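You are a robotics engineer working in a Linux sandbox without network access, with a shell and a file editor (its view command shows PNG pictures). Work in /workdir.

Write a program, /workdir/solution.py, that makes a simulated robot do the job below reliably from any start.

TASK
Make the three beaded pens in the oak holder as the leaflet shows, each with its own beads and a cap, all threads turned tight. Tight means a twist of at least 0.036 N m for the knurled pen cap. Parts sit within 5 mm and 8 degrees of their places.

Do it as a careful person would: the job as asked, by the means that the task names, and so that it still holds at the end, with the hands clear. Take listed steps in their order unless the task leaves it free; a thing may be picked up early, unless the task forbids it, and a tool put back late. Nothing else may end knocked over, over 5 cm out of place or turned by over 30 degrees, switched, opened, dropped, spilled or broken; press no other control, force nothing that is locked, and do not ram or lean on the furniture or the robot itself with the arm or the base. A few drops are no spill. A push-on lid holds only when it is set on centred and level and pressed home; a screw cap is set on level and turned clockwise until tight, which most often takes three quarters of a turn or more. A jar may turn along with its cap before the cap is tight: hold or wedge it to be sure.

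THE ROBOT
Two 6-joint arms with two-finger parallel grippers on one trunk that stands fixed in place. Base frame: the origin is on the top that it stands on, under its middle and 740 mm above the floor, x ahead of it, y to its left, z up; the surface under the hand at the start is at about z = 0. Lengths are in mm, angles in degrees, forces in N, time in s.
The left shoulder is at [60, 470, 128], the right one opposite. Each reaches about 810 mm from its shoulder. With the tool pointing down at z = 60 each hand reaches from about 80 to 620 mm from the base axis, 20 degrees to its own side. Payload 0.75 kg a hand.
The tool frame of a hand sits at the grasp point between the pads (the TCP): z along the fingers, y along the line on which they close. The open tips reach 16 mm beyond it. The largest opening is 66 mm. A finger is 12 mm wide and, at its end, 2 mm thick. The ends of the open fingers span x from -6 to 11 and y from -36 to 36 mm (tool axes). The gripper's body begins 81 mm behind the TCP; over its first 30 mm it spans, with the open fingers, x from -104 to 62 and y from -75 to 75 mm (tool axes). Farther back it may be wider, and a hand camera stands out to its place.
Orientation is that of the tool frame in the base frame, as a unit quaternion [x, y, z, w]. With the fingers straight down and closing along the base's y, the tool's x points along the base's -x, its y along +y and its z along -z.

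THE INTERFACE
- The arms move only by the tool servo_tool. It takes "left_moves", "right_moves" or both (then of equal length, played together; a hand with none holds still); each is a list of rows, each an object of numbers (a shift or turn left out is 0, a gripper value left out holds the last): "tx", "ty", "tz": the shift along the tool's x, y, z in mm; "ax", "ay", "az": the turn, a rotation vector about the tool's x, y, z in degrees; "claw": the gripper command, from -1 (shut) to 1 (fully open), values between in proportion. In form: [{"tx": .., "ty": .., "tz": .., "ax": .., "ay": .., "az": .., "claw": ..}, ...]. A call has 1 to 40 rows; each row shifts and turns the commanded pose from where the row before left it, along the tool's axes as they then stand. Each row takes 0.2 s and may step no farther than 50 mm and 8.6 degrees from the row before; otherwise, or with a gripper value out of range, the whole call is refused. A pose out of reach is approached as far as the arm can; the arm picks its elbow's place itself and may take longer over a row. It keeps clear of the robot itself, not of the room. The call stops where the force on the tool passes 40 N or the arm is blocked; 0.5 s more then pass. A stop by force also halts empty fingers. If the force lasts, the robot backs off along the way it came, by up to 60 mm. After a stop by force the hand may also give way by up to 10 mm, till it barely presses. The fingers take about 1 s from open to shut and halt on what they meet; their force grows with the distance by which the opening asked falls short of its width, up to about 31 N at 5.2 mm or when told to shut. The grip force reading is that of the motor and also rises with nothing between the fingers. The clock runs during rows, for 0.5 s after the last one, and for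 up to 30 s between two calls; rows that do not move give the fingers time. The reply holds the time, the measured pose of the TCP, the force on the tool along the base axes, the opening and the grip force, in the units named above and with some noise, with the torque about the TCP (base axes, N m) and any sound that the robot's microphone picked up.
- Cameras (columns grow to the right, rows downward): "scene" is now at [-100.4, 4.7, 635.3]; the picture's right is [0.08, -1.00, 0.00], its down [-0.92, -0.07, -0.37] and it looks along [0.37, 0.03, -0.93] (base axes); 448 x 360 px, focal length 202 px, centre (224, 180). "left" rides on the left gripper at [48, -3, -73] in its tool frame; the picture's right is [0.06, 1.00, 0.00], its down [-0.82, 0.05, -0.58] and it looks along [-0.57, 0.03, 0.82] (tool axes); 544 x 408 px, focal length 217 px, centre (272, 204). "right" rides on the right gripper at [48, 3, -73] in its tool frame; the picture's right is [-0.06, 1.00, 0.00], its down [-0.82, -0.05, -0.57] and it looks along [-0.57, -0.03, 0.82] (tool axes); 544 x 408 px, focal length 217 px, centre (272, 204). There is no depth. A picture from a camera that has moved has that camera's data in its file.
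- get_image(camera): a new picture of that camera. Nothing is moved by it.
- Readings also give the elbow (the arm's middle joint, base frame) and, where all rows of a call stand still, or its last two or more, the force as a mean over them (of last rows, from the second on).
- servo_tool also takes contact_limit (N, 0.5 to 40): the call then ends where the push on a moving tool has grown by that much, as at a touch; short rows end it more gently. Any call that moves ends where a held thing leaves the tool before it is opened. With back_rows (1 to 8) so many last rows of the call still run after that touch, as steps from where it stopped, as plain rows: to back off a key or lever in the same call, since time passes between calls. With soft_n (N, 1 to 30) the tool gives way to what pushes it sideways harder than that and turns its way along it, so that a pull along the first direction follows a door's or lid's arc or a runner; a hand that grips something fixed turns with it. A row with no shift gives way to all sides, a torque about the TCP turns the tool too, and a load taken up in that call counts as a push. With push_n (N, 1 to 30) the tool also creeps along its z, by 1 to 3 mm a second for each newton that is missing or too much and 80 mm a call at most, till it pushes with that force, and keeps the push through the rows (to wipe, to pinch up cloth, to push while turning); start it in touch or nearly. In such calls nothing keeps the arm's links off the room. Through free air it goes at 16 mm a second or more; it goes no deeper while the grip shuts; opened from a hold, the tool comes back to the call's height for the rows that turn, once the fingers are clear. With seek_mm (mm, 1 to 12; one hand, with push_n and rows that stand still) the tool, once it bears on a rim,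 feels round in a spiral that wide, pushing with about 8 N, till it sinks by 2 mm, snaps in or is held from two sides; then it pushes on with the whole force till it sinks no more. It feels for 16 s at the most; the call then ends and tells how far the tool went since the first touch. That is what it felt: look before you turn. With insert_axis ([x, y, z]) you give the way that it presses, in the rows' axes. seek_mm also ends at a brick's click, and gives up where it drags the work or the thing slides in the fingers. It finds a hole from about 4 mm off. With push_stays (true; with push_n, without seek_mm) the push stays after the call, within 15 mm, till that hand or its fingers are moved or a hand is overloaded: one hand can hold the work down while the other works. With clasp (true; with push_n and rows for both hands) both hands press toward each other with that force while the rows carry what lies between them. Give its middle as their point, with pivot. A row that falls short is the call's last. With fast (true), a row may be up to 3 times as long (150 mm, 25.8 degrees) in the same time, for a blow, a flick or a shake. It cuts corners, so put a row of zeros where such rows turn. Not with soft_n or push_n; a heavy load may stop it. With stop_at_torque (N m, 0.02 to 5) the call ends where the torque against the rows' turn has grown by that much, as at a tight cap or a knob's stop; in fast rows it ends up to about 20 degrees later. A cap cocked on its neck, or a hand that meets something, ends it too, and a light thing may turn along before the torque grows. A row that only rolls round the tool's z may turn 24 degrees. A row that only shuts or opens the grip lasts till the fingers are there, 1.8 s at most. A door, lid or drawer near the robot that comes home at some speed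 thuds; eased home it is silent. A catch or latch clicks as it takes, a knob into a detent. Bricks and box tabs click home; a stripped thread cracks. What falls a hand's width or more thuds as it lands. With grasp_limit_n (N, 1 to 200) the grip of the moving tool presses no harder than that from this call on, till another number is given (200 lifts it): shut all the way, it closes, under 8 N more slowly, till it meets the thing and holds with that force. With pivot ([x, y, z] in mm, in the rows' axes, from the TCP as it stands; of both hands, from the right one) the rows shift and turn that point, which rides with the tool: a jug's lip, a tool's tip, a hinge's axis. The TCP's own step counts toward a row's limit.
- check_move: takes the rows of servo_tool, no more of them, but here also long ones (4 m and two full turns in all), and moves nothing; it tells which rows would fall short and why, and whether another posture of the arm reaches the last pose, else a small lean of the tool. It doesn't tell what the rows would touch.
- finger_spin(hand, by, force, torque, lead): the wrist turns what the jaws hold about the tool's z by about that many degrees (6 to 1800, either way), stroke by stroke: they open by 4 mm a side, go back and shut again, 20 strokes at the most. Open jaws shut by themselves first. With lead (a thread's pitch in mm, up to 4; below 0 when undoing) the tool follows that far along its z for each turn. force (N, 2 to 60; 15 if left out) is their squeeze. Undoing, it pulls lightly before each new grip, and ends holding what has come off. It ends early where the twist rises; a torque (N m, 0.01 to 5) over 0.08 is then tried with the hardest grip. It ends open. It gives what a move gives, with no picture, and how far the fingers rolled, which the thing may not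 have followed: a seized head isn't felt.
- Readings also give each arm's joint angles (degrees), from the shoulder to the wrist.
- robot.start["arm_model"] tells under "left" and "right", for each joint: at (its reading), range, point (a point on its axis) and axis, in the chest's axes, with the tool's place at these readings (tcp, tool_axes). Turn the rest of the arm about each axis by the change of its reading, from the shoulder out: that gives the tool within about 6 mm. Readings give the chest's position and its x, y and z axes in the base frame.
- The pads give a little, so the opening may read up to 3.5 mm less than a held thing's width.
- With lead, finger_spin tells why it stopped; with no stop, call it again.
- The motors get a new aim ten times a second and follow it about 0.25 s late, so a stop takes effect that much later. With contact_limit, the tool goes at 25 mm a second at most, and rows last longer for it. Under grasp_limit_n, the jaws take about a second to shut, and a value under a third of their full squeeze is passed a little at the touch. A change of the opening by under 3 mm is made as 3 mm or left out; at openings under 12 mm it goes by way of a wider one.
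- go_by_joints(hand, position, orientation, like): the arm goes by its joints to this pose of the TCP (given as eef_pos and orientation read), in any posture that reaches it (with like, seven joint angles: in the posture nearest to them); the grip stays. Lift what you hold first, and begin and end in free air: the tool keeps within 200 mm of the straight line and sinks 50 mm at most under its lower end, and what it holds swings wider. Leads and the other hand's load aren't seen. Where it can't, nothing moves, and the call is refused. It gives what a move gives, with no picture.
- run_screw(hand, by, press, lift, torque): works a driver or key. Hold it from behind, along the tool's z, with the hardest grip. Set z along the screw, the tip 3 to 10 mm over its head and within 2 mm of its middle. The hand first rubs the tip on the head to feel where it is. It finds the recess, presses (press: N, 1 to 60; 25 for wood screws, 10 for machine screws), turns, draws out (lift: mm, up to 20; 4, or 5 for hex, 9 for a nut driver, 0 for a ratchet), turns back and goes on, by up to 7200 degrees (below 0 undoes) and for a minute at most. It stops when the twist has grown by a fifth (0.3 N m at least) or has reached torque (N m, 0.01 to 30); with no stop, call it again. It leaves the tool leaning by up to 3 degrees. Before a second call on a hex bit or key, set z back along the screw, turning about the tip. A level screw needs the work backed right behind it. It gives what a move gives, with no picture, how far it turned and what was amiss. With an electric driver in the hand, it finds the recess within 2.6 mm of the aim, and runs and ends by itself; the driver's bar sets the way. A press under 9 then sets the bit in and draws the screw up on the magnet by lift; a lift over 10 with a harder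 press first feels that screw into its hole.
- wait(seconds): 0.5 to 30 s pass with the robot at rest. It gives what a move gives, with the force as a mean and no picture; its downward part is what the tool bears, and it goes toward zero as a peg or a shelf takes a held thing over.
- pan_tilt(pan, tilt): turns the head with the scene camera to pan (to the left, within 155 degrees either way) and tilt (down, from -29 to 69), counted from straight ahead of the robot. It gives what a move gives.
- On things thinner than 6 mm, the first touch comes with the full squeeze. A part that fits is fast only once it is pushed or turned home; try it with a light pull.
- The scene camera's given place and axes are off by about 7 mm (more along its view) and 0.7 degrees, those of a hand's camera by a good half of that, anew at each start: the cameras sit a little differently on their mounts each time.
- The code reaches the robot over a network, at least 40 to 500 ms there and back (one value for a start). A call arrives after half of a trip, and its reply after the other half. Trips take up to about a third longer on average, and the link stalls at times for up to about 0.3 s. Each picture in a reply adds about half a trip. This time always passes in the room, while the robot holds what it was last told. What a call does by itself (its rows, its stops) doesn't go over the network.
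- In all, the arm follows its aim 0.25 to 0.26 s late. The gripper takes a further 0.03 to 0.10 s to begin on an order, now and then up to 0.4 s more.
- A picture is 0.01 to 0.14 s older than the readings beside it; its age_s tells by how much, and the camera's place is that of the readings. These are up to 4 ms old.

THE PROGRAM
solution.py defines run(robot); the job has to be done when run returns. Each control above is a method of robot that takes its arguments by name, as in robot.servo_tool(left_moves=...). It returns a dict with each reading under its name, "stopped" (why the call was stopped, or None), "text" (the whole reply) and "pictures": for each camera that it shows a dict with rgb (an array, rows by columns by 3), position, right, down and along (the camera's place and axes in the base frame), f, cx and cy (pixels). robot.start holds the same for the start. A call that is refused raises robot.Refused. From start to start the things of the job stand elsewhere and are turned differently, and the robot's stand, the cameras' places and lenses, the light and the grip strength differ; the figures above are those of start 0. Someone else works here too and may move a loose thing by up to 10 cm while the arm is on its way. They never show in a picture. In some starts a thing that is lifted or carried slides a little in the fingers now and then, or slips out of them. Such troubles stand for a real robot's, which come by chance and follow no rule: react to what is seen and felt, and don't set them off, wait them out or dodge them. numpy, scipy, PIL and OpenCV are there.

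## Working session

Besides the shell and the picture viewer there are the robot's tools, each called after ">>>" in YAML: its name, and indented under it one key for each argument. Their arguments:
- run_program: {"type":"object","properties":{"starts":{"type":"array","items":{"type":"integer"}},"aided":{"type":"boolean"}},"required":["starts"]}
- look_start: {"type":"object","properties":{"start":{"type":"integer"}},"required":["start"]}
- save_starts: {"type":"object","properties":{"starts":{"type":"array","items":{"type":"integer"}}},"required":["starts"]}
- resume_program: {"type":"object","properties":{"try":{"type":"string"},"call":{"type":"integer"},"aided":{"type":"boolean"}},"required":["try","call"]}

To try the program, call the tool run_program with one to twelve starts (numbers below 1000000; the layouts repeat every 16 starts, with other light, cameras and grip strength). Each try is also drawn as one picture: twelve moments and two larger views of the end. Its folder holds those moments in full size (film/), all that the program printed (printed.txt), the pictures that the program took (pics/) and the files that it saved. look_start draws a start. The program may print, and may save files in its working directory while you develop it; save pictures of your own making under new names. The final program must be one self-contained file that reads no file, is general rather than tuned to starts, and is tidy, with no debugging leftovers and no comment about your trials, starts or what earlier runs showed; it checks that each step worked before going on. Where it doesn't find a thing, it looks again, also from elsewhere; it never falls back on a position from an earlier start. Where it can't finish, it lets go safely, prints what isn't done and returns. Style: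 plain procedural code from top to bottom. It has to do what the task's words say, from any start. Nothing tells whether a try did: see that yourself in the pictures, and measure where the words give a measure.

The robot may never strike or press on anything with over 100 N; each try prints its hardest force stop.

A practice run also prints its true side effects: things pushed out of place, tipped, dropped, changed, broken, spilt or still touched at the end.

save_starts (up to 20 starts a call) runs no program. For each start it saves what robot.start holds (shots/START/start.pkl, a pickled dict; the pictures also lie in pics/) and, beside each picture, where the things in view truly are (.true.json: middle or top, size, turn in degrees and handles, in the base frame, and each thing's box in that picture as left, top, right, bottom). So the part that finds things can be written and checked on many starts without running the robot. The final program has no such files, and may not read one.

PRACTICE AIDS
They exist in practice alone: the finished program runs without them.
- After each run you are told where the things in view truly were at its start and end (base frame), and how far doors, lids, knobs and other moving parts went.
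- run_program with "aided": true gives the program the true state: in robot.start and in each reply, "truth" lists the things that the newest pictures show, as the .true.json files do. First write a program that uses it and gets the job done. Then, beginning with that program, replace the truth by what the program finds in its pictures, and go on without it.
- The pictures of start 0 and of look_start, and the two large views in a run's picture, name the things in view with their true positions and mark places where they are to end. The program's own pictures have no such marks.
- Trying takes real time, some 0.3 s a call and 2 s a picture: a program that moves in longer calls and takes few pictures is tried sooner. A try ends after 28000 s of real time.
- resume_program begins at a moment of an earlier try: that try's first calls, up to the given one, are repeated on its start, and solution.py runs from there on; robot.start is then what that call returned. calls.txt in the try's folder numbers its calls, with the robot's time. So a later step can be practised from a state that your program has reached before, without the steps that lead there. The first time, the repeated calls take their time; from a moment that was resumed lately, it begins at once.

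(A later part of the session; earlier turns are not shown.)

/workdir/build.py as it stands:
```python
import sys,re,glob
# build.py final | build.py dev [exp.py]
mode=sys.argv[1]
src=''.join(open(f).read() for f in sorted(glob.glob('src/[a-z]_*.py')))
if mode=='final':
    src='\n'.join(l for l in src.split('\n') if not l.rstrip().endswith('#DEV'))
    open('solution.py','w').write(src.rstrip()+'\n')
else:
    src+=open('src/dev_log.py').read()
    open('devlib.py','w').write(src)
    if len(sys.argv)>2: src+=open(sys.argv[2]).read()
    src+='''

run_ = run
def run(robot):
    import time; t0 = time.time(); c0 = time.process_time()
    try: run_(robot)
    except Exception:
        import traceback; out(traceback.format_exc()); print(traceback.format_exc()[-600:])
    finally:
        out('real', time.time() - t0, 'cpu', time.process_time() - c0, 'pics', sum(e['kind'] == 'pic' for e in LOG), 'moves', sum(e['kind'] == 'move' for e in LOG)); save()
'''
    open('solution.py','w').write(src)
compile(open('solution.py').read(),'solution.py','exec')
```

```bash
cd /workdir; cp -r src tmp/src_037; ls runs/037_start37; awk '$1>780 && $1<900' runs/037_start37/out.txt | cut -c1-220 | head -60; echo ......; awk '$1>1880 && $1<2250' runs/037_start37/out.txt | cut -c1-220 | head -120
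```

```text
calls.txt
film
film.png
log.pkl
out.txt
pics
printed.txt
solution.py
 781.1 THREADED orange 1.03 1.0 [  1.2   1.2 130. ] ('err', array([1.59, 0.72, 0.  ]), 0)
 790.5 examine black [ 380.15 -304.65   19.2 ] clear 0.21 colour 0.76 [ 0.53 -0.21  0.82] 0.01 [0. 0. 1.] ('err', array([-19.95,  56.9 ,   3.2 ]), 0)
 798.9 TROUBLE in examine the left hand gets no view of [110. 384.  12.]
 807.9 examine black [417.9  136.25  11.6 ] clear 0.46 colour 1.0 [-0.19  0.54  0.82] 0.1 [0. 0. 1.] ('err', array([ 17.8, 497.8,  -4.4]), 0)
 820.7 examine black [ 346.5  -259.65    7.  ] clear 0.56 colour 0.9 [-0.38 -0.43  0.82] 0.2 [0. 0. 1.] ('err', array([-53.6, 101.9,  -9. ]), 0)
 820.7 TROUBLE in put_on no black part was found
 832.8 THREADED black 0.58 0.0 [ -2.4  -4.  130. ] -
......
1886.9 arrive 3 [ 0.67 -0.03  0.23]
1895.7 cap [  0.8   0.4 146. ] 0.94 1.0 ('err', array([ 1.53,  1.06, -3.  ]), 0)
1909.3 arrive 2 [0.02 0.78 0.77]
1915.4 stroke 100 spot [ 2.5   0.2  14.46] [ 2.7  -1.17 14.38] 13.0 10.0 [] 0.07
1925.2 arrive 2 [-1.16  0.26  0.48]
1936.8 TROUBLE in close_pen the right hand has no proper hold of its part
1948.8 THREADED cap 0.3 0.0 [  3.9  -4.5 146. ] ('err', array([ 50.9 , -42.52,   0.  ]), 1)
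2012.4 find holder [0.04 0.65 0.03] 69.0
2012.4 board left 0.73 [360.   236.25   8.  ] -0.5 []
2012.4 board right 0.67 [ 342.5 -280.     8. ] 0.5 []
2012.4 found purple
2012.4    peaks [(0.37, 376.0, -48.0), (0.37, 290.0, 61.0), (0.31, 345.0, 501.0), (0.3, 370.0, 561.0), (0.27, 355.0, 560.0)]
2012.4 found pink
2012.4    peaks [(0.51, 335.0, 582.0), (0.49, 356.0, 544.0), (0.34, 285.0, 34.0), (0.3, 350.0, 562.0), (0.28, 376.0, 10.0)]
2012.4 found black
2012.4    peaks [(0.37, 108.0, 382.0), (0.37, 419.0, 138.0), (0.36, -6.0, 8.0), (0.3, 40.0, 398.0), (0.3, 102.0, -560.0)]
2012.4 found brown
2012.4    peaks [(0.83, 412.0, -306.0), (0.82, 342.0, -252.0), (0.82, 272.0, -308.0), (0.3, 259.0, 501.0), (0.27, 421.0, -62.0)]
2012.4 found white
2012.4    peaks [(0.51, 431.0, 150.0), (0.5, 422.0, -149.0), (0.37, 416.0, -48.0), (0.36, 526.0, 152.0), (0.35, 525.0, 55.0)]
2012.4 found yellow
2012.4    peaks [(0.35, 244.0, 492.0), (0.3, 325.0, -44.0)]
2012.4 found blue
2012.4    peaks [(0.32, 370.0, -6.0)]
2012.4 found orange
2012.4    peaks [(0.38, 390.0, 526.0), (0.36, 250.0, 511.0), (0.31, 309.0, 476.0), (0.3, 328.0, 511.0)]
2012.4 found red
2012.4    peaks [(0.4, 359.0, 530.0), (0.31, 236.0, 508.0), (0.26, 300.0, 501.0)]
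2012.4 found green
2012.4    peaks [(0.26, 374.0, -30.0)]
2012.4 found cap
2012.4    peaks [(0.6, 431.0, 150.0), (0.58, 422.0, -150.0), (0.45, 434.0, 321.0), (0.41, 410.0, 150.0), (0.37, 416.0, -48.0)]
2035.7    cap 0.05 0.46 1.1 1.1
2035.7 examine cap [441.75 142.1   62.2 ] clear 0.26 colour 0.69 [ 0.73 -0.47  0.5 ] 0.07 [-0.99  0.16  0.  ] ('err', array([112.04, 155.13, -83.8 ]), 1)
2052.0    cap 0.11 0.64 1.65 1.77
2052.0 examine cap [ 425.  -151.4    7. ] clear 1.01 colour 1.0 [ 0.   -0.26  0.97] 0.19 [ 0.58 -0.81  0.  ] ('err', array([ 0.34, -0.02,  0.  ]), 90)
2052.0    on table -1.0
2052.0 no way: the right hand has no way to [ 425. -152.    8.]
2058.7 hover [-1.1  0.7  0. ] 0.74 1.0 grip [  0.   125.57  10.  ]
2062.7 arrive 2 [-0.46  0.27  1.98]
2064.1 grip rough 13.2 height 1.67
2069.9 arrive 1 [0.63 0.56 0.91]
2078.5    cap 0.13 0.72 1.76 1.79
2078.5 examine cap [ 351.1 -315.1   13.8] clear 1.0 colour 0.99 [ 0.17 -0.2   0.97] 0.16 [ 0.58 -0.82  0.  ] ('err', array([-0.68, -0.22, -1.2 ]), 90)
2078.5    on right board -2.2
2082.6 hover [-0.3 -0.7  0. ] 0.91 1.0 grip [  3.57 125.13  38.  ]
2084.7 arrive 1 [0.53 0.9  1.25]
2086.1 grip cap 13.2 height 0.75
2095.1 arrive 1 [-0.28  0.35  1.49]
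2107.1    cap 0.11 0.22 1.68 1.59
2107.1 examine cap [ 351.1 -315.1   20.6] clear 0.85 colour 1.0 [0.71 0.49 0.5 ] -0.01 [0. 0. 1.] ('err', array([0.31, 1.79, 4.6 ]), 0)
2107.1    on right board 4.6
2111.4 hover [-0.4 -0.1  0. ] 0.96 1.0 grip [  0.  233.2  29. ]
2115.3 arrive 2 [0.32 0.15 0.21]
2116.9 grip cap 14.8 height 0.5
2119.6 TROUBLE in take_upright the right hand has no proper hold of its part
2124.2    cap 0.12 0.12 1.85 1.51
2124.2 examine cap [ 348.8 -315.9   19.6] clear 1.06 colour 1.0 [-0.58 -0.64  0.5 ] -0.15 [0. 0. 1.] ('err', array([-0.99,  1.  ,  3.6 ]), 0)
2124.2    on right board 3.6
2128.8 hover [0. 0. 0.] 0.94 1.0 grip [  0.  281.8  29. ]
2132.7 arrive 2 [1.04 0.03 0.54]
2134.2 grip cap 13.0 height 0.55
2147.4    rod terms [1.16 1.05 0.48]
2147.4 top bead [  0.3  -0.6 130. ] 1.07 1.0 rod [  0.2  -0.6 142.6] 2.69 ('err', array([ 1.  , -0.26, 68.6 ]), 0)
2147.4    in hand -0.6 1.48
2170.1 arrive 12 [-0.42  0.23 -0.31]
2171.3    dip 8 8.7 [ 0.54  0.23 -8.7 ]
2172.6    dip 12 9.01 [ 0.93  0.74 -9.01]
2173.8    dip 16 9.26 [ 0.99  1.76 -9.26]
2173.8 peck cap yaw 119.5 lean 29.15 centre 148.35
2173.8      truth [('purple pen blank', [378.0, -50.0, 74.0], 130.0, 1)] ('err', array([ 1.58, -0.04,  0.35]), 1)
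2187.8 pull test 0.0 1.0 from [ 84.18 152.34 170.39] 319.41 [('purple pen blank', [378.0, -51.0, 90.0], 130.0, 1)]
2197.1 THREADED cap 0.89 1.0 [  0.5  -0.1 146. ] ('err', array([ 1.3 ,  0.24, -2.  ]), 0)
2204.3 find holder [-0.01  0.06  0.05] 69.0
2204.3 plan right lean 0.0 yaw -70.0 11 left [  41.36   43.4    76.71   80.07   59.39 -112.21]
2226.3 arrive 4 [-0.92  0.07 -0.71]
2234.4 cap [ -0.5   0.8 146. ] 0.91 1.0 ('err', array([ 1.32,  0.25, -2.  ]), 1)
2246.3 arrive 2 [-0.35  0.21  0.03]
```

```bash
cd /workdir; python build.py final; grep -nE "out\(|tag\(|log_|DEV|truth|open\(|pickle" solution.py; wc solution.py; sed -n 1,420p solution.py
```

```text
 1730 10689 81313 solution.py
"""Make the three beaded pens of the leaflet.

Both hand cameras are first calibrated on the oak holder, and the table is surveyed. Then the leaflet's steps follow: the pens
go into the holder, the beads go on layer by layer, and one hand turns each cap tight while the other holds the pen. Every
step is checked by a look, and done again after a new survey if it has failed. Lengths are in mm, angles in degrees.
"""

import cv2
import numpy as np
from scipy import ndimage
from scipy.optimize import least_squares
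from scipy.spatial.transform import Rotation

# The leaflet's pens from left to right, seen from the holder's red stripe, each with its beads from the bottom up.
DESIGN = dict(pink=('purple', 'white', 'orange'), teal=('yellow', 'red', 'black'), purple=('green', 'pink', 'blue'))


# ---------------------------------------------------------------- geometry

UP = np.array([0., 0, 1])
YAWS = np.arange(0, 360, 10)


class Trouble(Exception):
    """A step did not work."""


class NoWay(Trouble):
    """The hand has no room for a step."""


def carefully(step, *arguments):
    """Do a step. Where it fails, say so and return None."""
    try:
        return step(*arguments)
    except Trouble as trouble:
        print(trouble)


def turn(vector):
    return Rotation.from_rotvec(vector, degrees=True).as_matrix()


def turn_of(matrix):
    return Rotation.from_matrix(matrix).as_rotvec(degrees=True)


def rot_x(angle):
    c, s = np.cos(np.radians(angle)), np.sin(np.radians(angle))
    return np.array([[1, 0, 0], [0, c, -s], [0, s, c]])


def rot_y(angle):
    c, s = np.cos(np.radians(angle)), np.sin(np.radians(angle))
    return np.array([[c, 0, s], [0, 1, 0], [-s, 0, c]])


def rot_z(angle):
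    c, s = np.cos(np.radians(angle)), np.sin(np.radians(angle))
    return np.array([[c, -s, 0], [s, c, 0], [0, 0, 1]])


def level(angle):
    """The level unit vector with this heading."""
    return rot_z(angle)[:, 0]


def norm(v):
    return np.linalg.norm(v, axis=-1)


def unit(v):
    return v / np.maximum(norm(v), 1e-9)[..., None]


def heading(v):
    return np.degrees(np.arctan2(v[1], v[0]))


def wrap(angle):
    return (angle + 180) % 360 - 180


def grid(*ranges):
    """All combinations of the given values, one to a row."""
    return np.stack(np.meshgrid(*ranges, indexing='ij'), -1).reshape(-1, len(ranges)).astype(float)


def grip_axes(yaw, lean=0., roll=0.):
    """Fingers down, the camera's side towards the heading yaw, the tips leaning that way, and all rolled to the side."""
    return rot_z(yaw) @ rot_x(roll) @ rot_y(-lean) @ np.diag([1., -1, -1])


# ---------------------------------------------------------------- the arms

HANDS = ('left', 'right')
SIDE = {'left': 1, 'right': -1}
SHOULDER = {hand: np.array([60., 470 * SIDE[hand], 128]) for hand in HANDS}
LOWEST = np.array([-150., -95, 24, -160, 15, -166])
HIGHEST = np.array([150., 75, 165, 160, 120, 166])
FRICTION = np.array([.26, .57, .42, .15, .16, .3])  # degrees by which a moving joint trails its aim
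LEAST_RUN_UP = np.array([.7, -1.6, -1.2, 0, 0, 0])  # degrees that surely get the arm's joints moving
STATE = {}


def outward(hand, place):
    return heading(place[:2] - SHOULDER[hand][:2])


def forward(hand, q):
    """Pose of the tool at the joint angles q."""
    s = -SIDE[hand]
    axes = rot_z(s * q[0]) @ rot_y(q[1])
    place = SHOULDER[hand] + axes @ [60, 0, 300]
    axes = axes @ rot_y(q[2])
    place = place + axes[:, 2] * 300
    axes = axes @ rot_z(s * q[3]) @ rot_y(q[4]) @ rot_z(s * q[5])
    return place + axes[:, 2] * 200, axes


def inverse(hand, place, axes):
    """Joint angles for a pose of the tool; beyond reach, those of the stretched arm."""
    s = -SIDE[hand]
    wrist = place - axes[:, 2] * 200 - SHOULDER[hand]
    span, upper, bend = norm(wrist), np.hypot(60, 300), heading([300, 60])
    elbow = np.degrees(np.arccos(np.clip((span ** 2 - upper ** 2 - 300 ** 2) / (600 * upper), -1, 1)))
    lift = np.degrees(np.arccos(np.clip((span ** 2 + upper ** 2 - 300 ** 2) / (2 * upper * span), -1, 1)))
    q1, q2 = heading([wrist[2], norm(wrist[:2])]) - lift - bend, elbow + bend
    m = (rot_z(heading(wrist)) @ rot_y(q1 + q2)).T @ axes
    q3, q4, q5 = heading(m[:, 2]), np.degrees(np.arccos(np.clip(m[2, 2], -1, 1))), heading([-m[2, 0], m[2, 1]])
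    return np.array([s * heading(wrist), q1, q2, s * q3, q4, s * q5])


def joints_for(hand, place, axes):
    """The joint readings at which the tool truly has this pose."""
    return inverse(hand, place - STATE[hand]['shift'], axes) - STATE[hand]['zero']


def true_pose(hand, q):
    place, axes = forward(hand, q + STATE[hand]['zero'])
    return place + STATE[hand]['shift'], axes


def leeway(q):
    """Degrees left to the nearest joint limit, or until the elbow stands out too far to the side."""
    elbow = -306 * np.sin(np.radians(q[1] + 11)) * np.sin(np.radians(q[0]))
    return min((q - LOWEST).min(), (HIGHEST - q).min(), (55 - elbow) / 5)


def read_pose(hand):
    reply = STATE['reply']
    return np.array(reply[hand + '_eef_pos'], float), Rotation.from_quat(reply[hand + '_orientation']).as_matrix()


def read_joints(hand):
    return inverse(hand, *read_pose(hand))


def pose(hand):
    return true_pose(hand, read_joints(hand))


def opening(hand):
    return STATE['reply'][hand + '_opening']


def order(control, **arguments):
    """Call one of the robot's controls, and keep its reply."""
    try:
        STATE['reply'] = getattr(STATE['robot'], control)(**arguments)
    except STATE['robot'].Refused as refusal:
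        raise Trouble('%s was refused: %s' % (control, refusal))
    return STATE['reply']


def reset_aim(hand, aim):
    """Give the arm a known aim, from which later rows count."""
    place, axes = forward(hand, aim)
    order('go_by_joints', hand=hand, position=place.tolist(), orientation=Rotation.from_matrix(axes).as_quat().tolist(),
          like=list(STATE['reply'][hand + '_joint angles']))
    STATE[hand]['aim'] = aim


def follow(hand, aims, width=None):
    """Send the arm's aim along a list of joint angles. The robot takes rows in tenths, so they are added up as such."""
    rows, (place, axes) = [], forward(hand, STATE[hand]['aim'])
    for next_place, next_axes in (forward(hand, q) for q in aims):
        for parts in range(int(max(norm(next_place - place) / 48, norm(turn_of(axes.T @ next_axes)) / 8.3)) + 1, 0, -1):
            step = (np.r_[axes.T @ (next_place - place), turn_of(axes.T @ next_axes)] / parts).round(1)
            rows.append(dict(zip(('tx', 'ty', 'tz', 'ax', 'ay', 'az'), step.tolist())))
            place, axes = place + axes @ step[:3], axes @ turn(step[3:])
    if width is not None:
        rows[0]['claw'] = float(np.clip(width / 33 - 1, -1, 1))
    for first in range(0, len(rows), 40):
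        reply = order('servo_tool', **{hand + '_moves': rows[first:first + 40]})
        if reply['stopped'] or 'out of reach' in reply['text']:
            STATE[hand]['aim'] = read_joints(hand)
            reset_aim(hand, read_joints(hand) + sag(hand, read_joints(hand)))
            raise Trouble('the %s arm was stopped: %s' % (hand, reply['stopped'] or 'out of reach'))
    STATE[hand]['aim'] = inverse(hand, place, axes)


def sag(hand, q):
    """By how much the aim has to lead the joints to carry the arm's weight."""
    return STATE[hand]['sag'] - [0, np.sin(np.radians(q[1] + 11)), 0, 0, 0, 0]


def drive(hand, path, width=None):
    """Move the joints along a path. The aim leads them by what weight and friction take."""
    aims, way, last = [], np.zeros(6), read_joints(hand)
    for q in path:
        way, last = np.clip(way + (q - last) / .2, -1, 1), q
        aims.append(q + sag(hand, q) + FRICTION * way)
    follow(hand, aims, width)


def set_jaws(hand, width):
    """Open or shut the fingers with the arm at rest."""
    drive(hand, [read_joints(hand)] * 4, width)


def arrive(hand, goal, run_up, tolerance, rounds=1):
    """Come to joint angles precisely: always by the same run-up, the aim leading by what the joints mostly trailed."""
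    run_up = np.where(np.abs(run_up) < np.abs(LEAST_RUN_UP), LEAST_RUN_UP, run_up)
    trail = FRICTION * np.clip(run_up / .4, -1, 1)
    aim, leads, held_up = goal + sag(hand, goal) - trail, [], 0
    for count in range(1, 17):
        top = aim + run_up + trail
        back = STATE[hand]['aim'] if leads else top
        follow(hand, [(back + top) / 2, top, top] + [top + (aim - top) * t for t in (.35, .7, 1)])
        leads.append(aim - read_joints(hand))
        aim, miss = goal + np.median(leads[-8:], 0), pose(hand)[0] - true_pose(hand, goal)[0]
        held_up = held_up + 1 if miss[2] > 3.5 else 0
        close = norm(miss[:2]) < tolerance * (1 + count / 10) and abs(miss[2]) < min(1 + count / 2, 3)
        if close and count >= rounds or held_up > 4:
            break
    if norm(miss) > 3.5:
        raise NoWay('the %s hand does not get to its place' % hand)
    return aim


def straight(hand, start, end, step):
    """Joint angles along the straight way of the tool between two sets of joint angles."""
    (p0, r0), (p1, r1) = forward(hand, start), forward(hand, end)
    swing = turn_of(r0.T @ r1)
    count = int(max(norm(p1 - p0) / step, norm(swing) / 7)) + 1
    return [inverse(hand, p0 + (p1 - p0) * t, r0 @ turn(swing * t)) for t in np.arange(1, count + 1) / count]


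def by_joints(hand, start, end, bow=0):
    """Joint angles along the way on which all joints turn evenly, with a soft start and end. The waist may bow out on it."""
    def at(t):
        return start + (end - start) * t - [bow * np.sin(np.pi * t), 0, 0, 0, 0, 0]
    poses = [forward(hand, at(t)) for t in np.linspace(0, 1, 9)]
    pace = max(max(norm(b[0] - a[0]) / 28, norm(turn_of(a[1].T @ b[1])) / 5.6) for a, b in zip(poses, poses[1:]))
    return [at(t - np.sin(2 * np.pi * t) / (5 * np.pi)) for t in np.linspace(0, 1, int(8 * pace) + 3)[1:]]


def upward(hand, q, height):
    """Joint angles from q up to a height: straight, or where the joints don't allow that, by one joint alone."""
    path = [q]
    for _ in range(25):
        place, axes = true_pose(hand, path[-1])
        step = min(20, height - place[2])
        if step < 1:
            break
        turned = np.degrees(step / max(norm(place[:2] - SHOULDER[hand][:2]), 300)) * np.eye(6)
        options = [joints_for(hand, place + step * UP, axes), path[-1] - turned[1], path[-1] - 2 * turned[2]]
        options = [q for q in options if leeway(q) > min(0, leeway(path[-1])) - .01 and np.abs(q - path[-1]).max() < 15]
        path += options[:1]
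    return path


def begin(robot):
    """Start from a known aim of both arms, with nothing measured yet."""
    STATE.update(robot=robot, reply=robot.start, blocks={}, parts={}, failed=[], done={}, strokes={}, busy=None,
                 chance=np.random.default_rng(0))
    for hand in HANDS:
        STATE[hand] = dict(zero=np.zeros(6), shift=np.zeros(3), sag=np.array([0, -.2, -.4, 0, -.2, 0]),
                           load=np.zeros((0, 3)), origin=None)
    for hand in HANDS:
        place, axes = read_pose(hand)
        reset_aim(hand, inverse(hand, place + 20 * UP, axes))

# ---------------------------------------------------------------- keeping clear

BODY = np.r_[grid(np.linspace(-30, 25, 4), np.linspace(-75, 75, 11), [-81, -111]),
             grid([45, 62], [-12, 12], [-74, -92]),
             grid([-55, -70, -86], [-30, -10, 10, 30], [-95]), grid([-104], [-30, -10, 10, 30], [-112, -131, -150]),
             grid([-80, -45, 35], [-35, 0, 35], [-140, -170]), grid([-45, 45], [-45, 0, 45], [-200])]
LEAFLET = 470  # it leans back from somewhere beyond this line
BOARDS = ('left board', 'right board')
FLOORS = BOARDS + ('pen block', 'holder')


def outline(hand, width):
    """Points all over a hand and what it holds, in the tool's frame."""
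    back, across, outer, side = grid([0, 8, 16, 26, 36, 48, 64, 80], [0, .5, 1], [0, 1], [-1, 1]).T
    x = -1 - .35 * back + across * (9.7 + .7 * back)
    y = width / 2 + outer * (2 + .4 * np.minimum(back, 50))
    return np.r_[np.c_[x, y * side, 16 - back], BODY, STATE[hand]['load']]


def block(name, place, top, radius=0., half=(0., 0.), yaw=0.):
    """Note an upright box with rounded corners as being in the way."""
    STATE['blocks'][name] = (place[0], place[1], np.radians(yaw), half[0], half[1], radius, top)


def note_hand(hand, q):
    """Note a hand as being in the way of the other one."""
    place, axes = true_pose(hand, q)
    for k, point in enumerate(place + outline(hand, 10)[::2] @ axes.T):
        block(('hand', k), point, point[2], 10)


def unnote_hand():
    STATE['blocks'] = {name: box for name, box in STATE['blocks'].items() if name[0] != 'hand'}


def gaps(points, names):
    """The distance of each point from each of some noted boxes."""
    x, y, z = points.T[:, :, None]
    bx, by, yaw, length, breadth, radius, top = np.array([STATE['blocks'][name] for name in names]).T
    along = np.abs((x - bx) * np.cos(yaw) + (y - by) * np.sin(yaw)) - length
    across = np.abs((y - by) * np.cos(yaw) - (x - bx) * np.sin(yaw)) - breadth
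    beside = np.hypot(np.maximum(along, 0), np.maximum(across, 0)) + np.minimum(np.maximum(along, across), 0) - radius
    return np.maximum(beside, z - top)


def floor(place):
    """The height and the name of what a part at a place lies on."""
    floors = [(box[-1], name) for name, box in STATE['blocks'].items() if name in FLOORS and box[-1] < place[2] + 8]
    return max([(top, name) for top, name in floors if gaps(place[None] * [1, 1, 0], [name]).min() < 6] + [(0, 'table')])


def clearances(hand, path, width, spare=()):
    """How near the hand comes, on a path of joint angles, to each noted box, the table, the walls and the leaflet."""
    shape = outline(hand, width)
    points = np.array([place + shape @ axes.T for place, axes in (true_pose(hand, q) for q in path)])
    x, y, z = points.transpose(2, 0, 1)
    room = [z[:, shape[:, 2] < -25].min() - 8, 590 - np.abs(y).max(), (LEAFLET + z / 2 - x).min()]
    return np.r_[gaps(points.reshape(-1, 3), [name for name in STATE['blocks'] if name not in spare]).min(0), room]


def travel(hand, goal, width=None, spare=()):
    """Go to the joint angles goal: up as far as need be, across, and down."""
    start, jaws = read_joints(hand), max(opening(hand), width or 0)
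    wanted = np.minimum(clearances(hand, [start, goal], jaws, spare), 18) - 2
    far = norm(forward(hand, goal)[0] - forward(hand, start)[0]) > 60 or np.abs(goal - start).max() > 20
    routes = []
    for bow, height in grid([0, 12, 25, 40], [0, 60, 110, 180, 215, 250, 290]):
        up, down = upward(hand, start, height), upward(hand, goal, height)[::-1]
        across = by_joints(hand, up[-1], down[0], bow)
        lowest = min(true_pose(hand, q)[0][2] for q in across)
        route = up[1:] + across + down[1:]
        room = (clearances(hand, route, jaws, spare) - wanted).min()
        routes.append((min(room, lowest - 52 * far, 0), -len(routes), route))
        if routes[-1][0] == 0:
            break
    drive(hand, max(routes)[2], width)
    if (np.abs(goal - read_joints(hand)) > [1, 2, 3, 2, 2, 2]).any():
        reset_aim(hand, STATE[hand]['aim'])
    STATE[hand]['sag'] = STATE[hand]['sag'] + np.clip(goal - read_joints(hand), -.5, .5) / 3


def viewpoint(hand, target, axes, spot):
    """Joint angles at which the target is at a given spot of the tool's frame."""
    return joints_for(hand, target - axes @ spot, axes)


def any_yaw(lean, roll=0.):
    """Options of the hand's axes all round, with no drawback."""
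    return [(0, grip_axes(yaw, lean, roll)) for yaw in YAWS]


def choose(hand, target, spots, options, width, spare=(), least=1):
    """Of (drawback, axes) options, the best axes with which the target can be at each of some spots of the tool's frame."""
    best, chosen, now = -np.inf, None, read_joints(hand)
    for drawback, axes in options:
        postures = [viewpoint(hand, target, axes, spot) for spot in spots]
        slack = min(map(leeway, postures))
        if slack > 2.5 and np.ptp(postures, axis=0).max() < 60:
            *gap, leaflet = clearances(hand, postures, width, spare)
            room = min(*gap, leaflet + max(0, target[0] + 25 - LEAFLET - target[2] / 2))
            score = min(room, 16) + min(leaflet, 0) / 3 + min(slack, 15) / 3 - np.abs(postures[0] - now).max() / 100
            score += STATE['chance'].random() - drawback
            if room > least and score > best:
                best, chosen = score, axes
    if chosen is None:
        raise NoWay('the %s hand has no way to %s' % (hand, np.round(target)))
    return chosen


def park(hand, width=None):
    """Bring a hand out of the other's way, high in front of its shoulder."""
    travel(hand, joints_for(hand, SHOULDER[hand] + [270, -35 * SIDE[hand], 140], grip_axes(180)), width)
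    if STATE['busy'] == hand:
        STATE['busy'] = None


def use(hand):
    """Make way for a hand, and rid its aim of any drift."""
    if STATE['busy'] not in (None, hand):
        park(STATE['busy'])
    carefully(reset_aim, hand, STATE[hand]['aim'])
    STATE['busy'] = hand
    return hand


# ---------------------------------------------------------------- pictures

def mount(side):
    """Nominal place and axes (right, down, along) of a hand's camera in the tool's frame."""
    axes = [[.059 * side, -.8168, -.5738], [.9983, .0484 * side, .034 * side], [0, -.575, .8182]]
    return np.array([47.75, -2.9 * side, -73.4]), Rotation.from_matrix(axes).as_matrix()


MOUNT = {hand: mount(SIDE[hand]) for hand in HANDS}
TIP_FAR, TIP_NEAR = np.array([-1.08, -.07, 15.1]), np.array([8.63, .38, 16.64])  # corners of a finger's end
EDGE_FAR, EDGE_NEAR = np.array([-.373, .106, -1]), np.array([.188, .476, -1])  # its edges from there on
```

```bash
cd /workdir; sed -n 420,820p solution.py
```

```text
EDGE_FAR, EDGE_NEAR = np.array([-.373, .106, -1]), np.array([.188, .476, -1])  # its edges from there on


def take(camera):
    """A new picture, with the camera's pose as the robot gives it."""
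    reply = STATE['robot'].get_image(camera=camera)
    return as_view(camera, reply['pictures'][camera])


def as_view(camera, picture):
    """A picture in the form used here. That of a hand's camera also holds the hand's last readings."""
    axes = Rotation.from_matrix(np.transpose([picture['right'], picture['down'], picture['along']])).as_matrix()
    view = dict(image=picture['rgb'].astype(np.float32), place=np.array(picture['position'], float), axes=axes,
                focus=picture['f'], centre=np.array([picture['cx'], picture['cy']]) - .5)
    if camera in HANDS:
        view.update(hand=camera, reading=read_pose(camera), opening=opening(camera))
    return view


def fit_given_place(views):
    """The offsets, in the base frame and in the tool's, at which a camera's given place lies from the tool's reading."""
    rows = np.concatenate([np.c_[np.eye(3), view['reading'][1]] for view in views])
    offsets = np.concatenate([view['place'] - view['reading'][0] for view in views])
    nominal = np.r_[0, 0, 0, MOUNT[views[0]['hand']][0]]
    return least_squares(lambda given: rows @ given - offsets, nominal, loss='soft_l1', f_scale=.3).x


def placed(view):
    """The view with the pose that its camera truly had. Its given pose tells what the joints read at that moment."""
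    hand, arm = view['hand'], STATE[view['hand']]
    axes = view['axes'] @ MOUNT[hand][1].T
    place, axes = true_pose(hand, inverse(hand, view['place'] - np.c_[np.eye(3), axes] @ arm['given'], axes))
    return dict(view, place=place + axes @ arm['eye'], axes=axes @ arm['eye_axes'])


def in_tool(view):
    """The view with its camera's pose in the tool's frame."""
    return dict(view, place=STATE[view['hand']]['eye'], axes=STATE[view['hand']]['eye_axes'])


def project(view, points):
    local = (points - view['place']) @ view['axes']
    return local[..., :2] / np.maximum(local[..., 2:], 1) * view['focus'] + view['centre']


def ray(view, pixels):
    flat = (np.asarray(pixels, float) - view['centre']) / view['focus']
    return unit(np.concatenate([flat, np.ones_like(flat[..., :1])], -1) @ view['axes'].T)


def at_height(view, pixels, height):
    way = ray(view, pixels)
    return view['place'] + way * (height - view['place'][2]) / np.minimum(way[..., 2:], -.05)


def sample(image, pixels):
    """The picture's values at any array of pixels; zero outside."""
    flat = pixels.reshape(-1, 2).astype(np.float32)
    padded = np.zeros((-len(flat) % 1000 + len(flat), 2), np.float32)
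    padded[:len(flat)] = flat
    values = cv2.remap(image, padded.reshape(-1, 1000, 2), None, cv2.INTER_LINEAR)
    return values.reshape(len(padded), -1)[:len(flat)].reshape(pixels.shape[:-1] + image.shape[2:])


def unhidden(view):
    """One where the picture is clear of the fingers and of its own border, else zero."""
    free = np.zeros(view['image'].shape[:2], np.float32)
    free[3:-3, 3:-3] = 1
    if 'hand' in view:
        knee = TIP_NEAR + 44 * EDGE_NEAR
        finger = np.array([TIP_FAR + 80 * EDGE_FAR, TIP_FAR, TIP_NEAR, knee, knee + [7, 45, -6], [-31, 90, -65]])
        for side in (-1, 1):
            corners = project(in_tool(view), (finger + [0, view['opening'] / 2, 0]) * [1, side, 1]).round().astype(np.int32)
            cv2.fillPoly(free, [corners], 0)
            cv2.polylines(free, [corners], True, 0, 5)
    return free


def whitest(images):
    """The colour that the white table has in these pictures."""
    pixels = np.concatenate([image[::4, ::4].reshape(-1, 3) for image in images])
    pixels = pixels[pixels.max(1) < 252]
    return np.median(pixels[pixels.min(1) > np.percentile(pixels.min(1), 75)], 0)


def look(hand):
    """A new picture of a calibrated hand camera, in which white is one."""
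    view = placed(take(hand))
    return dict(view, image=view['image'] / STATE[hand]['white'], free=unhidden(view))


def look_at(hand, target, axes, spot, width=None):
    """A picture with the target at a given spot of the tool's frame."""
    travel(hand, viewpoint(hand, target, axes, spot), width)
    return look(hand)


def look_around(hand, target, choices, options, width, least=1):
    """Pictures with the target at each of some spots of the tool's frame: the first choice of spots that there is room for."""
    for spots in choices:
        try:
            axes = choose(hand, target, spots, options, width, least=least)
        except NoWay:
            continue
        return [look_at(hand, target, axes, spot, width) for spot in spots]
    raise NoWay('the %s hand gets no view of %s' % (hand, np.round(target)))


def edge(start, end, inside, count):
    """Points along a straight edge, with its direction and a point on the inner side."""
    start, end = np.array(start, float), np.array(end, float)
    points = start + np.linspace(.06, .94, count)[:, None] * (end - start)
    return np.stack([points, np.tile(unit(end - start), (count, 1)), np.tile(inside, (count, 1))])


def find_edges(view, values, edges, reach):
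    """Where the values fall off outward near a model's edges: model points, pixels found and their normals."""
    points, ways, insides = edges
    pixels = project(view, points)
    along = unit(project(view, points + ways / 10) - pixels)
    normals = along[:, ::-1] * [1, -1]
    normals *= np.sign(((pixels - project(view, insides)) * normals).sum(1))[:, None]
    steps = np.arange(-reach - 1.5, reach + 1.6, .5)
    lines = pixels[:, None] + steps[:, None] * normals[:, None]
    profile = np.mean([sample(values, lines + k * along[:, None]) for k in (-.7, 0, .7)], 0)
    fall, steps = profile[:, :-4] - profile[:, 4:], steps[2:-2]
    best = np.argmax(fall[:, 1:-1] * np.exp(-.5 * (steps[1:-1] / reach) ** 2), 1) + 1
    before, peak, after = (fall[np.arange(len(best)), best + k] for k in (-1, 0, 1))
    shift = steps[best] + np.clip((before - after) / np.minimum(before - 2 * peak + after, -1e-6), -2, 2) / 4
    found = pixels + shift[:, None] * normals
    good = (peak > .15) & (sample(view['free'], pixels) > .99) & (sample(view['free'], found) > .99)
    return points[good], found[good], normals[good]


def misfit(view, points, found, normals):
    return ((project(view, points) - found) * normals).sum(1)


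# ---------------------------------------------------------------- the holder

HALF_LENGTH, HALF_WIDTH, HOLDER_TOP, PITCH, HOLE = 95, 35, 45, 60, 6.7
STRIPE_END, STRIPE_FRONT, STRIPE_BACK = 80, -31, -25


def tints(view):
    """How much each pixel looks like the holder's wood, its red stripe and its dark holes."""
    red, green, blue = view['image'].transpose(2, 0, 1)
    return [(red - blue) / .35, (red - 2 * green + blue) / .5, -red / .4]


def from_holder(view, holder):
    """The view with its camera's pose in the frame of a holder at (x, y, yaw)."""
    back = rot_z(-holder[2])
    return dict(view, place=back @ (view['place'] - [holder[0], holder[1], 0]), axes=back @ view['axes'])


def holder_edges(eye):
    """The holder's outline as seen from a place in its own frame, the edges of its stripe and those of its holes."""
    corners = np.array([[-1, -1], [1, -1], [1, 1], [-1, 1]]) * [HALF_LENGTH, HALF_WIDTH]
    facing = [(eye[:2] - corner) @ level(90 * k - 90)[:2] > 0 for k, corner in enumerate(corners)]
    wood, middle = [], [0, 0, HOLDER_TOP / 2]
    for k, corner in enumerate(corners):
        height = 0 if facing[k] else HOLDER_TOP
        wood.append(edge([*corner, height], [*corners[k - 3], height], middle, 8 if k % 2 else 16))
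        if facing[k] != facing[k - 1]:
            wood.append(edge([*corner, 0], [*corner, HOLDER_TOP], middle, 5))
    top, line = HOLDER_TOP, (STRIPE_FRONT + STRIPE_BACK) / 2
    stripe = [edge([-STRIPE_END, y, top], [STRIPE_END, y, top], [0, line, top], 12) for y in (STRIPE_FRONT, STRIPE_BACK)]
    stripe += [edge([x, line - 1, top], [x, line + 1, top], [0, line, top], 2) for x in (-STRIPE_END, STRIPE_END)]
    ring = np.array([level(angle) for angle in range(0, 360, 30)])
    holes = [np.stack([[x, 0, top] + HOLE * ring, np.cross(UP, ring), [x, 0, top] + 0 * ring]) for x in (-PITCH, 0, PITCH)]
    return [np.concatenate(edges, 1) for edges in (wood, stripe, holes)]


def spot_holder(view, near, span, yaws):
    """The rough pose (x, y, yaw) of the holder within span of a place."""
    steps = np.arange(-span - 120, span + 121, 3)
    ground = grid(near[0] + steps, near[1] + steps, [0]).reshape(len(steps), len(steps), 3)
    red, _, blue = cv2.blur(view['image'], (3, 3)).transpose(2, 0, 1)
    wood = np.clip(((red - blue) / (red + blue + .1) - .16) / .08, -1, 1) * view['free']
    wood = np.minimum(*(sample(wood, project(view, ground + height * UP)) for height in (4, HOLDER_TOP - 2)))
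    patch, found = grid(np.arange(-120, 121, 3), np.arange(-120, 121, 3), [0]), []
    for yaw in yaws:
        beyond = (np.abs(patch @ rot_z(yaw))[:, :2] - [HALF_LENGTH, HALF_WIDTH]).max(1).reshape(81, 81)
        template = (np.where(beyond < 0, 1, -1. * (beyond < 14)) / (beyond < 0).sum()).astype(np.float32)
        scores = cv2.matchTemplate(wood, template, cv2.TM_CCORR)
        row, column = np.unravel_index(scores.argmax(), scores.shape)
        found.append((scores.max(), *ground[row + 40, column + 40, :2], yaw))
    return np.array(max(found)[1:])


def stripe_side(views, holder):
    """The holder's pose, turned by half a turn if its stripe is on the other side."""
    def redness(trial):
        band = grid(np.arange(-60, 61, 5), np.arange(-36, -19), [HOLDER_TOP])
        return sum(sample(tints(view)[1] * view['free'], project(from_holder(view, trial), band)).reshape(25, -1).max(1).sum()
                   for view in views)
    return max((holder, holder + [0, 0, 180]), key=redness)


def match_holder(view, holder, reach):
    """The holder's edges that are found near where they should be: those of wood, stripe and holes."""
    local = from_holder(view, holder)
    return [find_edges(local, values, edges, reach) for values, edges in zip(tints(view), holder_edges(local['place']))]


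def fit_holder(views, holder):
    """The holder's pose near a given one that fits the pictures best, and how many edges per picture agree with it."""
    def misfits(trial, matches):
        edges = [misfit(from_holder(view, trial), *found) + spread
                 for view, match in zip(views, matches) for found, spread in zip(match, STATE[view['hand']]['spread'])]
        return np.concatenate([(trial - holder) / 3] + edges)

    fitted = holder
    for reach in (8, 4, 2):
        matches = [match_holder(view, fitted, reach)[:1 if reach > 6 else 2] for view in views]
        fitted = least_squares(misfits, fitted, args=(matches,), loss='soft_l1', f_scale=reach / 5).x
    return fitted, (np.abs(misfits(fitted, matches)) < 1.5).sum() / len(views)


def note_holder(holder):
    """Note the holder's pose, and the pens that stand in it."""
    STATE['holder'] = holder
    block('holder', holder, HOLDER_TOP, 2, (HALF_LENGTH, HALF_WIDTH), holder[2])
    for colour in STATE['done']:
        block(colour + ' pen', socket(colour), 154, 11)


def socket(colour):
    """The place on the table under the holder's hole for a pen."""
    x, y, yaw = STATE['holder']
    return np.array([x, y, 0]) + PITCH * (list(DESIGN).index(colour) - 1) * level(yaw)


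def find_holder(hand):
    """Measure the holder anew from where all of it is in view, until two measurements agree."""
    spot, last = np.array([0, 0, 185]), STATE['holder']
    for _ in range(4):
        target = np.array([*last[:2], 20])
        options = [(10 * abs(level(yaw - last[2])[0]) + abs(lean - 10) / 4, grip_axes(yaw, lean))
                   for yaw in YAWS for lean in (-5, 10, 25)]
        view = look_at(hand, target, choose(hand, target, [spot], options, opening(hand)), spot)
        holder, agreeing = fit_holder([view], spot_holder(view, last, 130, last[2] + np.arange(-60, 61, 5)))
        if agreeing > 45:
            note_holder(holder)
            if norm(holder - last) < 2.5:
                return
            last = holder
    raise Trouble('the holder was not found')


# ---------------------------------------------------------------- calibration

def finger_edges(width):
    """The edges of both fingers at an opening, in the tool's frame."""
    one = np.concatenate([edge(TIP_FAR, TIP_NEAR, TIP_FAR + 10 * EDGE_NEAR, 8)[:, 1:-1],
                          edge(TIP_FAR, TIP_FAR + 50 * EDGE_FAR, TIP_NEAR + 20 * EDGE_NEAR, 20),
                          edge(TIP_NEAR, TIP_NEAR + 40 * EDGE_NEAR, TIP_FAR + 20 * EDGE_FAR, 20)], 1)
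    one[::2, :, 1] += width / 2
    return np.concatenate([one, one * [1, -1, 1]], 1)


def set_errors(hand, errors):
    """Take on errors of the joints' zeros, of the shoulder's place, and of the camera's place and axes."""
    STATE[hand].update(zero=errors[:6], shift=errors[6:9], eye=MOUNT[hand][0] + errors[9:12],
                       eye_axes=turn(errors[12:15]) @ MOUNT[hand][1], spread=errors[15:18])


def match_fingers(views):
    """Find the camera's place from the fingers, the only thing that stays dark in all its pictures."""
    hand = views[0]['hand']
    dark = -np.percentile([view['image'].mean(2) for view in views], 85, axis=0).astype(np.float32) / .8
    view = dict(views[0], free=np.pad(np.ones(np.subtract(dark.shape, 12), np.float32), 6))
    edges = finger_edges(view['opening'])
    for reach in (24, 16, 10, 6, 3, 2):
        found = find_edges(in_tool(view), dark, edges, reach)
        fit = least_squares(lambda eye: np.r_[misfit(dict(in_tool(view), place=eye), *found), (eye - MOUNT[hand][0]) / 10],
                            STATE[hand]['eye'], loss='soft_l1', f_scale=reach / 8)
        STATE[hand]['eye'] = fit.x
    return found


def adjust(views, holder):
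    """Fit the errors of both arms and the holder's pose to pictures of it. Returns the pose, the misfit and the edge count."""
    fingers, unknowns = {}, np.r_[np.zeros(36), holder]
    for k, hand in enumerate(HANDS):
        set_errors(hand, np.zeros(18))
        own = [view for view in views if view['hand'] == hand]
        STATE[hand].update(white=whitest([view['image'] for view in own]), given=fit_given_place(own))
        for view in own:
            view['image'] = view['image'] / STATE[hand]['white']
        fingers[hand] = own[0], match_fingers(own)
        unknowns[18 * k + 9:18 * k + 12] = STATE[hand]['eye'] - MOUNT[hand][0]
        for view in own:
            view['free'] = unhidden(view)
    likely = np.r_[np.tile([2.5] * 6 + [2, 2, .7] + [10] * 3 + [.4] * 3 + [1] * 3, 2), 30, 30, 10]
    start = np.r_[np.zeros(36), holder]

    def misfits(unknowns, matches, noise):
        for k, hand in enumerate(HANDS):
            set_errors(hand, unknowns[18 * k:18 * k + 18])
        parts = [(unknowns - start) / likely * 2] + [misfit(in_tool(view), *found) / .4 for view, found in fingers.values()]
        for view, match in zip(views, matches):
            local, spreads = from_holder(placed(view), unknowns[36:]), STATE[view['hand']]['spread']
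            parts += [(misfit(local, *found) + spread) / noise for found, spread in zip(match, spreads)]
        return np.concatenate(parts)

    corners = grid([-60, -60, 60, 60], [-20, 20], [HOLDER_TOP / 2])
    matches = []
    for view in map(placed, views):
        rough = spot_holder(view, holder, 75, holder[2] + np.arange(-16, 17, 4))
        matches.append([(corners, project(from_holder(view, rough), corners), np.repeat(np.tile(np.eye(2), (2, 1)), 2, 0))])
    for reach in (24, 12, 6, 3, 2):
        if reach < 24:
            matches = [match_holder(placed(view), unknowns[36:], reach)[:1 if reach > 6 else 3] for view in views]
        unknowns = least_squares(misfits, unknowns, args=(matches, reach / 5), loss='soft_l1', x_scale=likely, max_nfev=12).x
        rest = misfits(unknowns, matches, 1)
        if reach == 12:
            unknowns[36:] = start[36:] = stripe_side([placed(view) for view in views], unknowns[36:])
    return unknowns[36:], np.percentile(np.abs(rest), 80), len(rest) / len(views)


def calibration_postures(hand, target, count):
    """Postures, as unlike each other as may be, from which the hand's camera sees the target."""
    options = []
    for yaw, lean, distance in grid(np.arange(0, 360, 20), [-35, -15, 10, 30], [150, 200]):
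        q = viewpoint(hand, target, grip_axes(yaw, lean), [10, 0, distance])
        if leeway(q) > 4 and clearances(hand, [q], 66).min() > 12:
            options.append(q)
    options = np.array(options)
    scaled = options / (options.std(0) + 5)
    chosen = [int(options[:, 5].argmin())]
    while len(chosen) < count:
        chosen.append(int(norm(scaled[:, None] - scaled[chosen]).min(1).argmax()))
    return sorted(options[chosen], key=lambda q: q[5] + q[3] / 2)


def overview():
    """A picture of the whole table from the head."""
    order('pan_tilt', pan=0., tilt=58.)
    view = take('scene')
    return dict(view, image=view['image'] / whitest([view['image']]), free=unhidden(view))


def note_clutter(scene):
    """Keep clear of any large coloured thing on the table but the holder."""
    image = scene['image']
    ground = at_height(scene, grid(np.arange(image.shape[0]), np.arange(image.shape[1]))[:, ::-1], 15).reshape(image.shape)
    coloured = (np.ptp(image, axis=2) > .3 * image.max(2) + .03) & (np.abs(ground[..., :2] - [270, 0]) < [230, 700]).all(2)
    labels, count = ndimage.label(ndimage.binary_opening(ndimage.binary_closing(coloured), iterations=3))
    for label in range(1, count + 1):
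        place, size, yaw = cv2.minAreaRect(ground[labels == label][:, :2].astype(np.float32))
        if min(size) > 50 and norm(place - STATE['holder'][:2]) > 90:
            block('clutter %d' % label, place, 95, 20, np.divide(size, 2) - 20, yaw)


def calibrate():
    """Measure the holder, and with it how far the arms and their cameras are from what they read."""
    block('head pole', [0, 0], 700, 65)
    block('the unknown', [300, 0], 150, 900)
    for hand in HANDS:
        block(hand + ' shoulder', SHOULDER[hand], 190, 114)
        block(hand + ' foot', SHOULDER[hand], 190, 104)
        park(hand, 66)
    for _ in range(3):
        scene = overview()
        holder = spot_holder(scene, [330, 0], 210, np.arange(0, 180, 5))
        views = []
        for hand in HANDS:
            for q in calibration_postures(hand, np.array([*holder[:2], 30]), 9):
                travel(hand, q)
                views.append(take(hand))
            park(hand)
        holder, rest, count = adjust(views, holder)
        if rest < .8 and count > 50:
            note_holder(holder)
            note_clutter(scene)
            return
    raise Trouble('the holder could not be measured')


# ---------------------------------------------------------------- beads and caps

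LEAN = 29  # of a hand whose camera is straight above what it holds
HELD = np.array([3., 0, 10])  # where the middle of a bead or cap is held, in the tool's frame
HUES = dict(purple=271, pink=334, red=1, orange=23, brown=22, yellow=49, green=121, blue=226, teal=172)
SHAPES = dict(purple='round', pink='round', black='round', brown='round', white='cube', yellow='cube', blue='cube',
              orange='faceted', red='faceted', green='faceted', cap='cap')
LOOK_ALIKE = dict(white='cap', cap='white')
FIELD = grid(np.arange(-20, 560, 1.25), np.arange(-600, 600, 1.25), [12]).reshape(464, 960, 3)


def rings(profile, count, turned=0):
    """Corners of a body with count sides, from the (radius, height) pairs of its profile."""
    return np.array([radius * level(turned + angle) + height * UP
                     for radius, height in profile for angle in np.arange(count) * 360 / count])


CORNERS = dict(round=rings([(np.sqrt(81 - z * z), z) for z in (-8, -6, -3, 0, 3, 6, 8)], 20),
               cube=np.concatenate([grid(*np.roll([[-8, 8], [-7, 7], [-7, 7]], k, 0)) for k in range(3)]),
               faceted=rings([(6.5, -8), (10, -3.7), (10, 3.7), (6.5, 8)], 6, 30),
```

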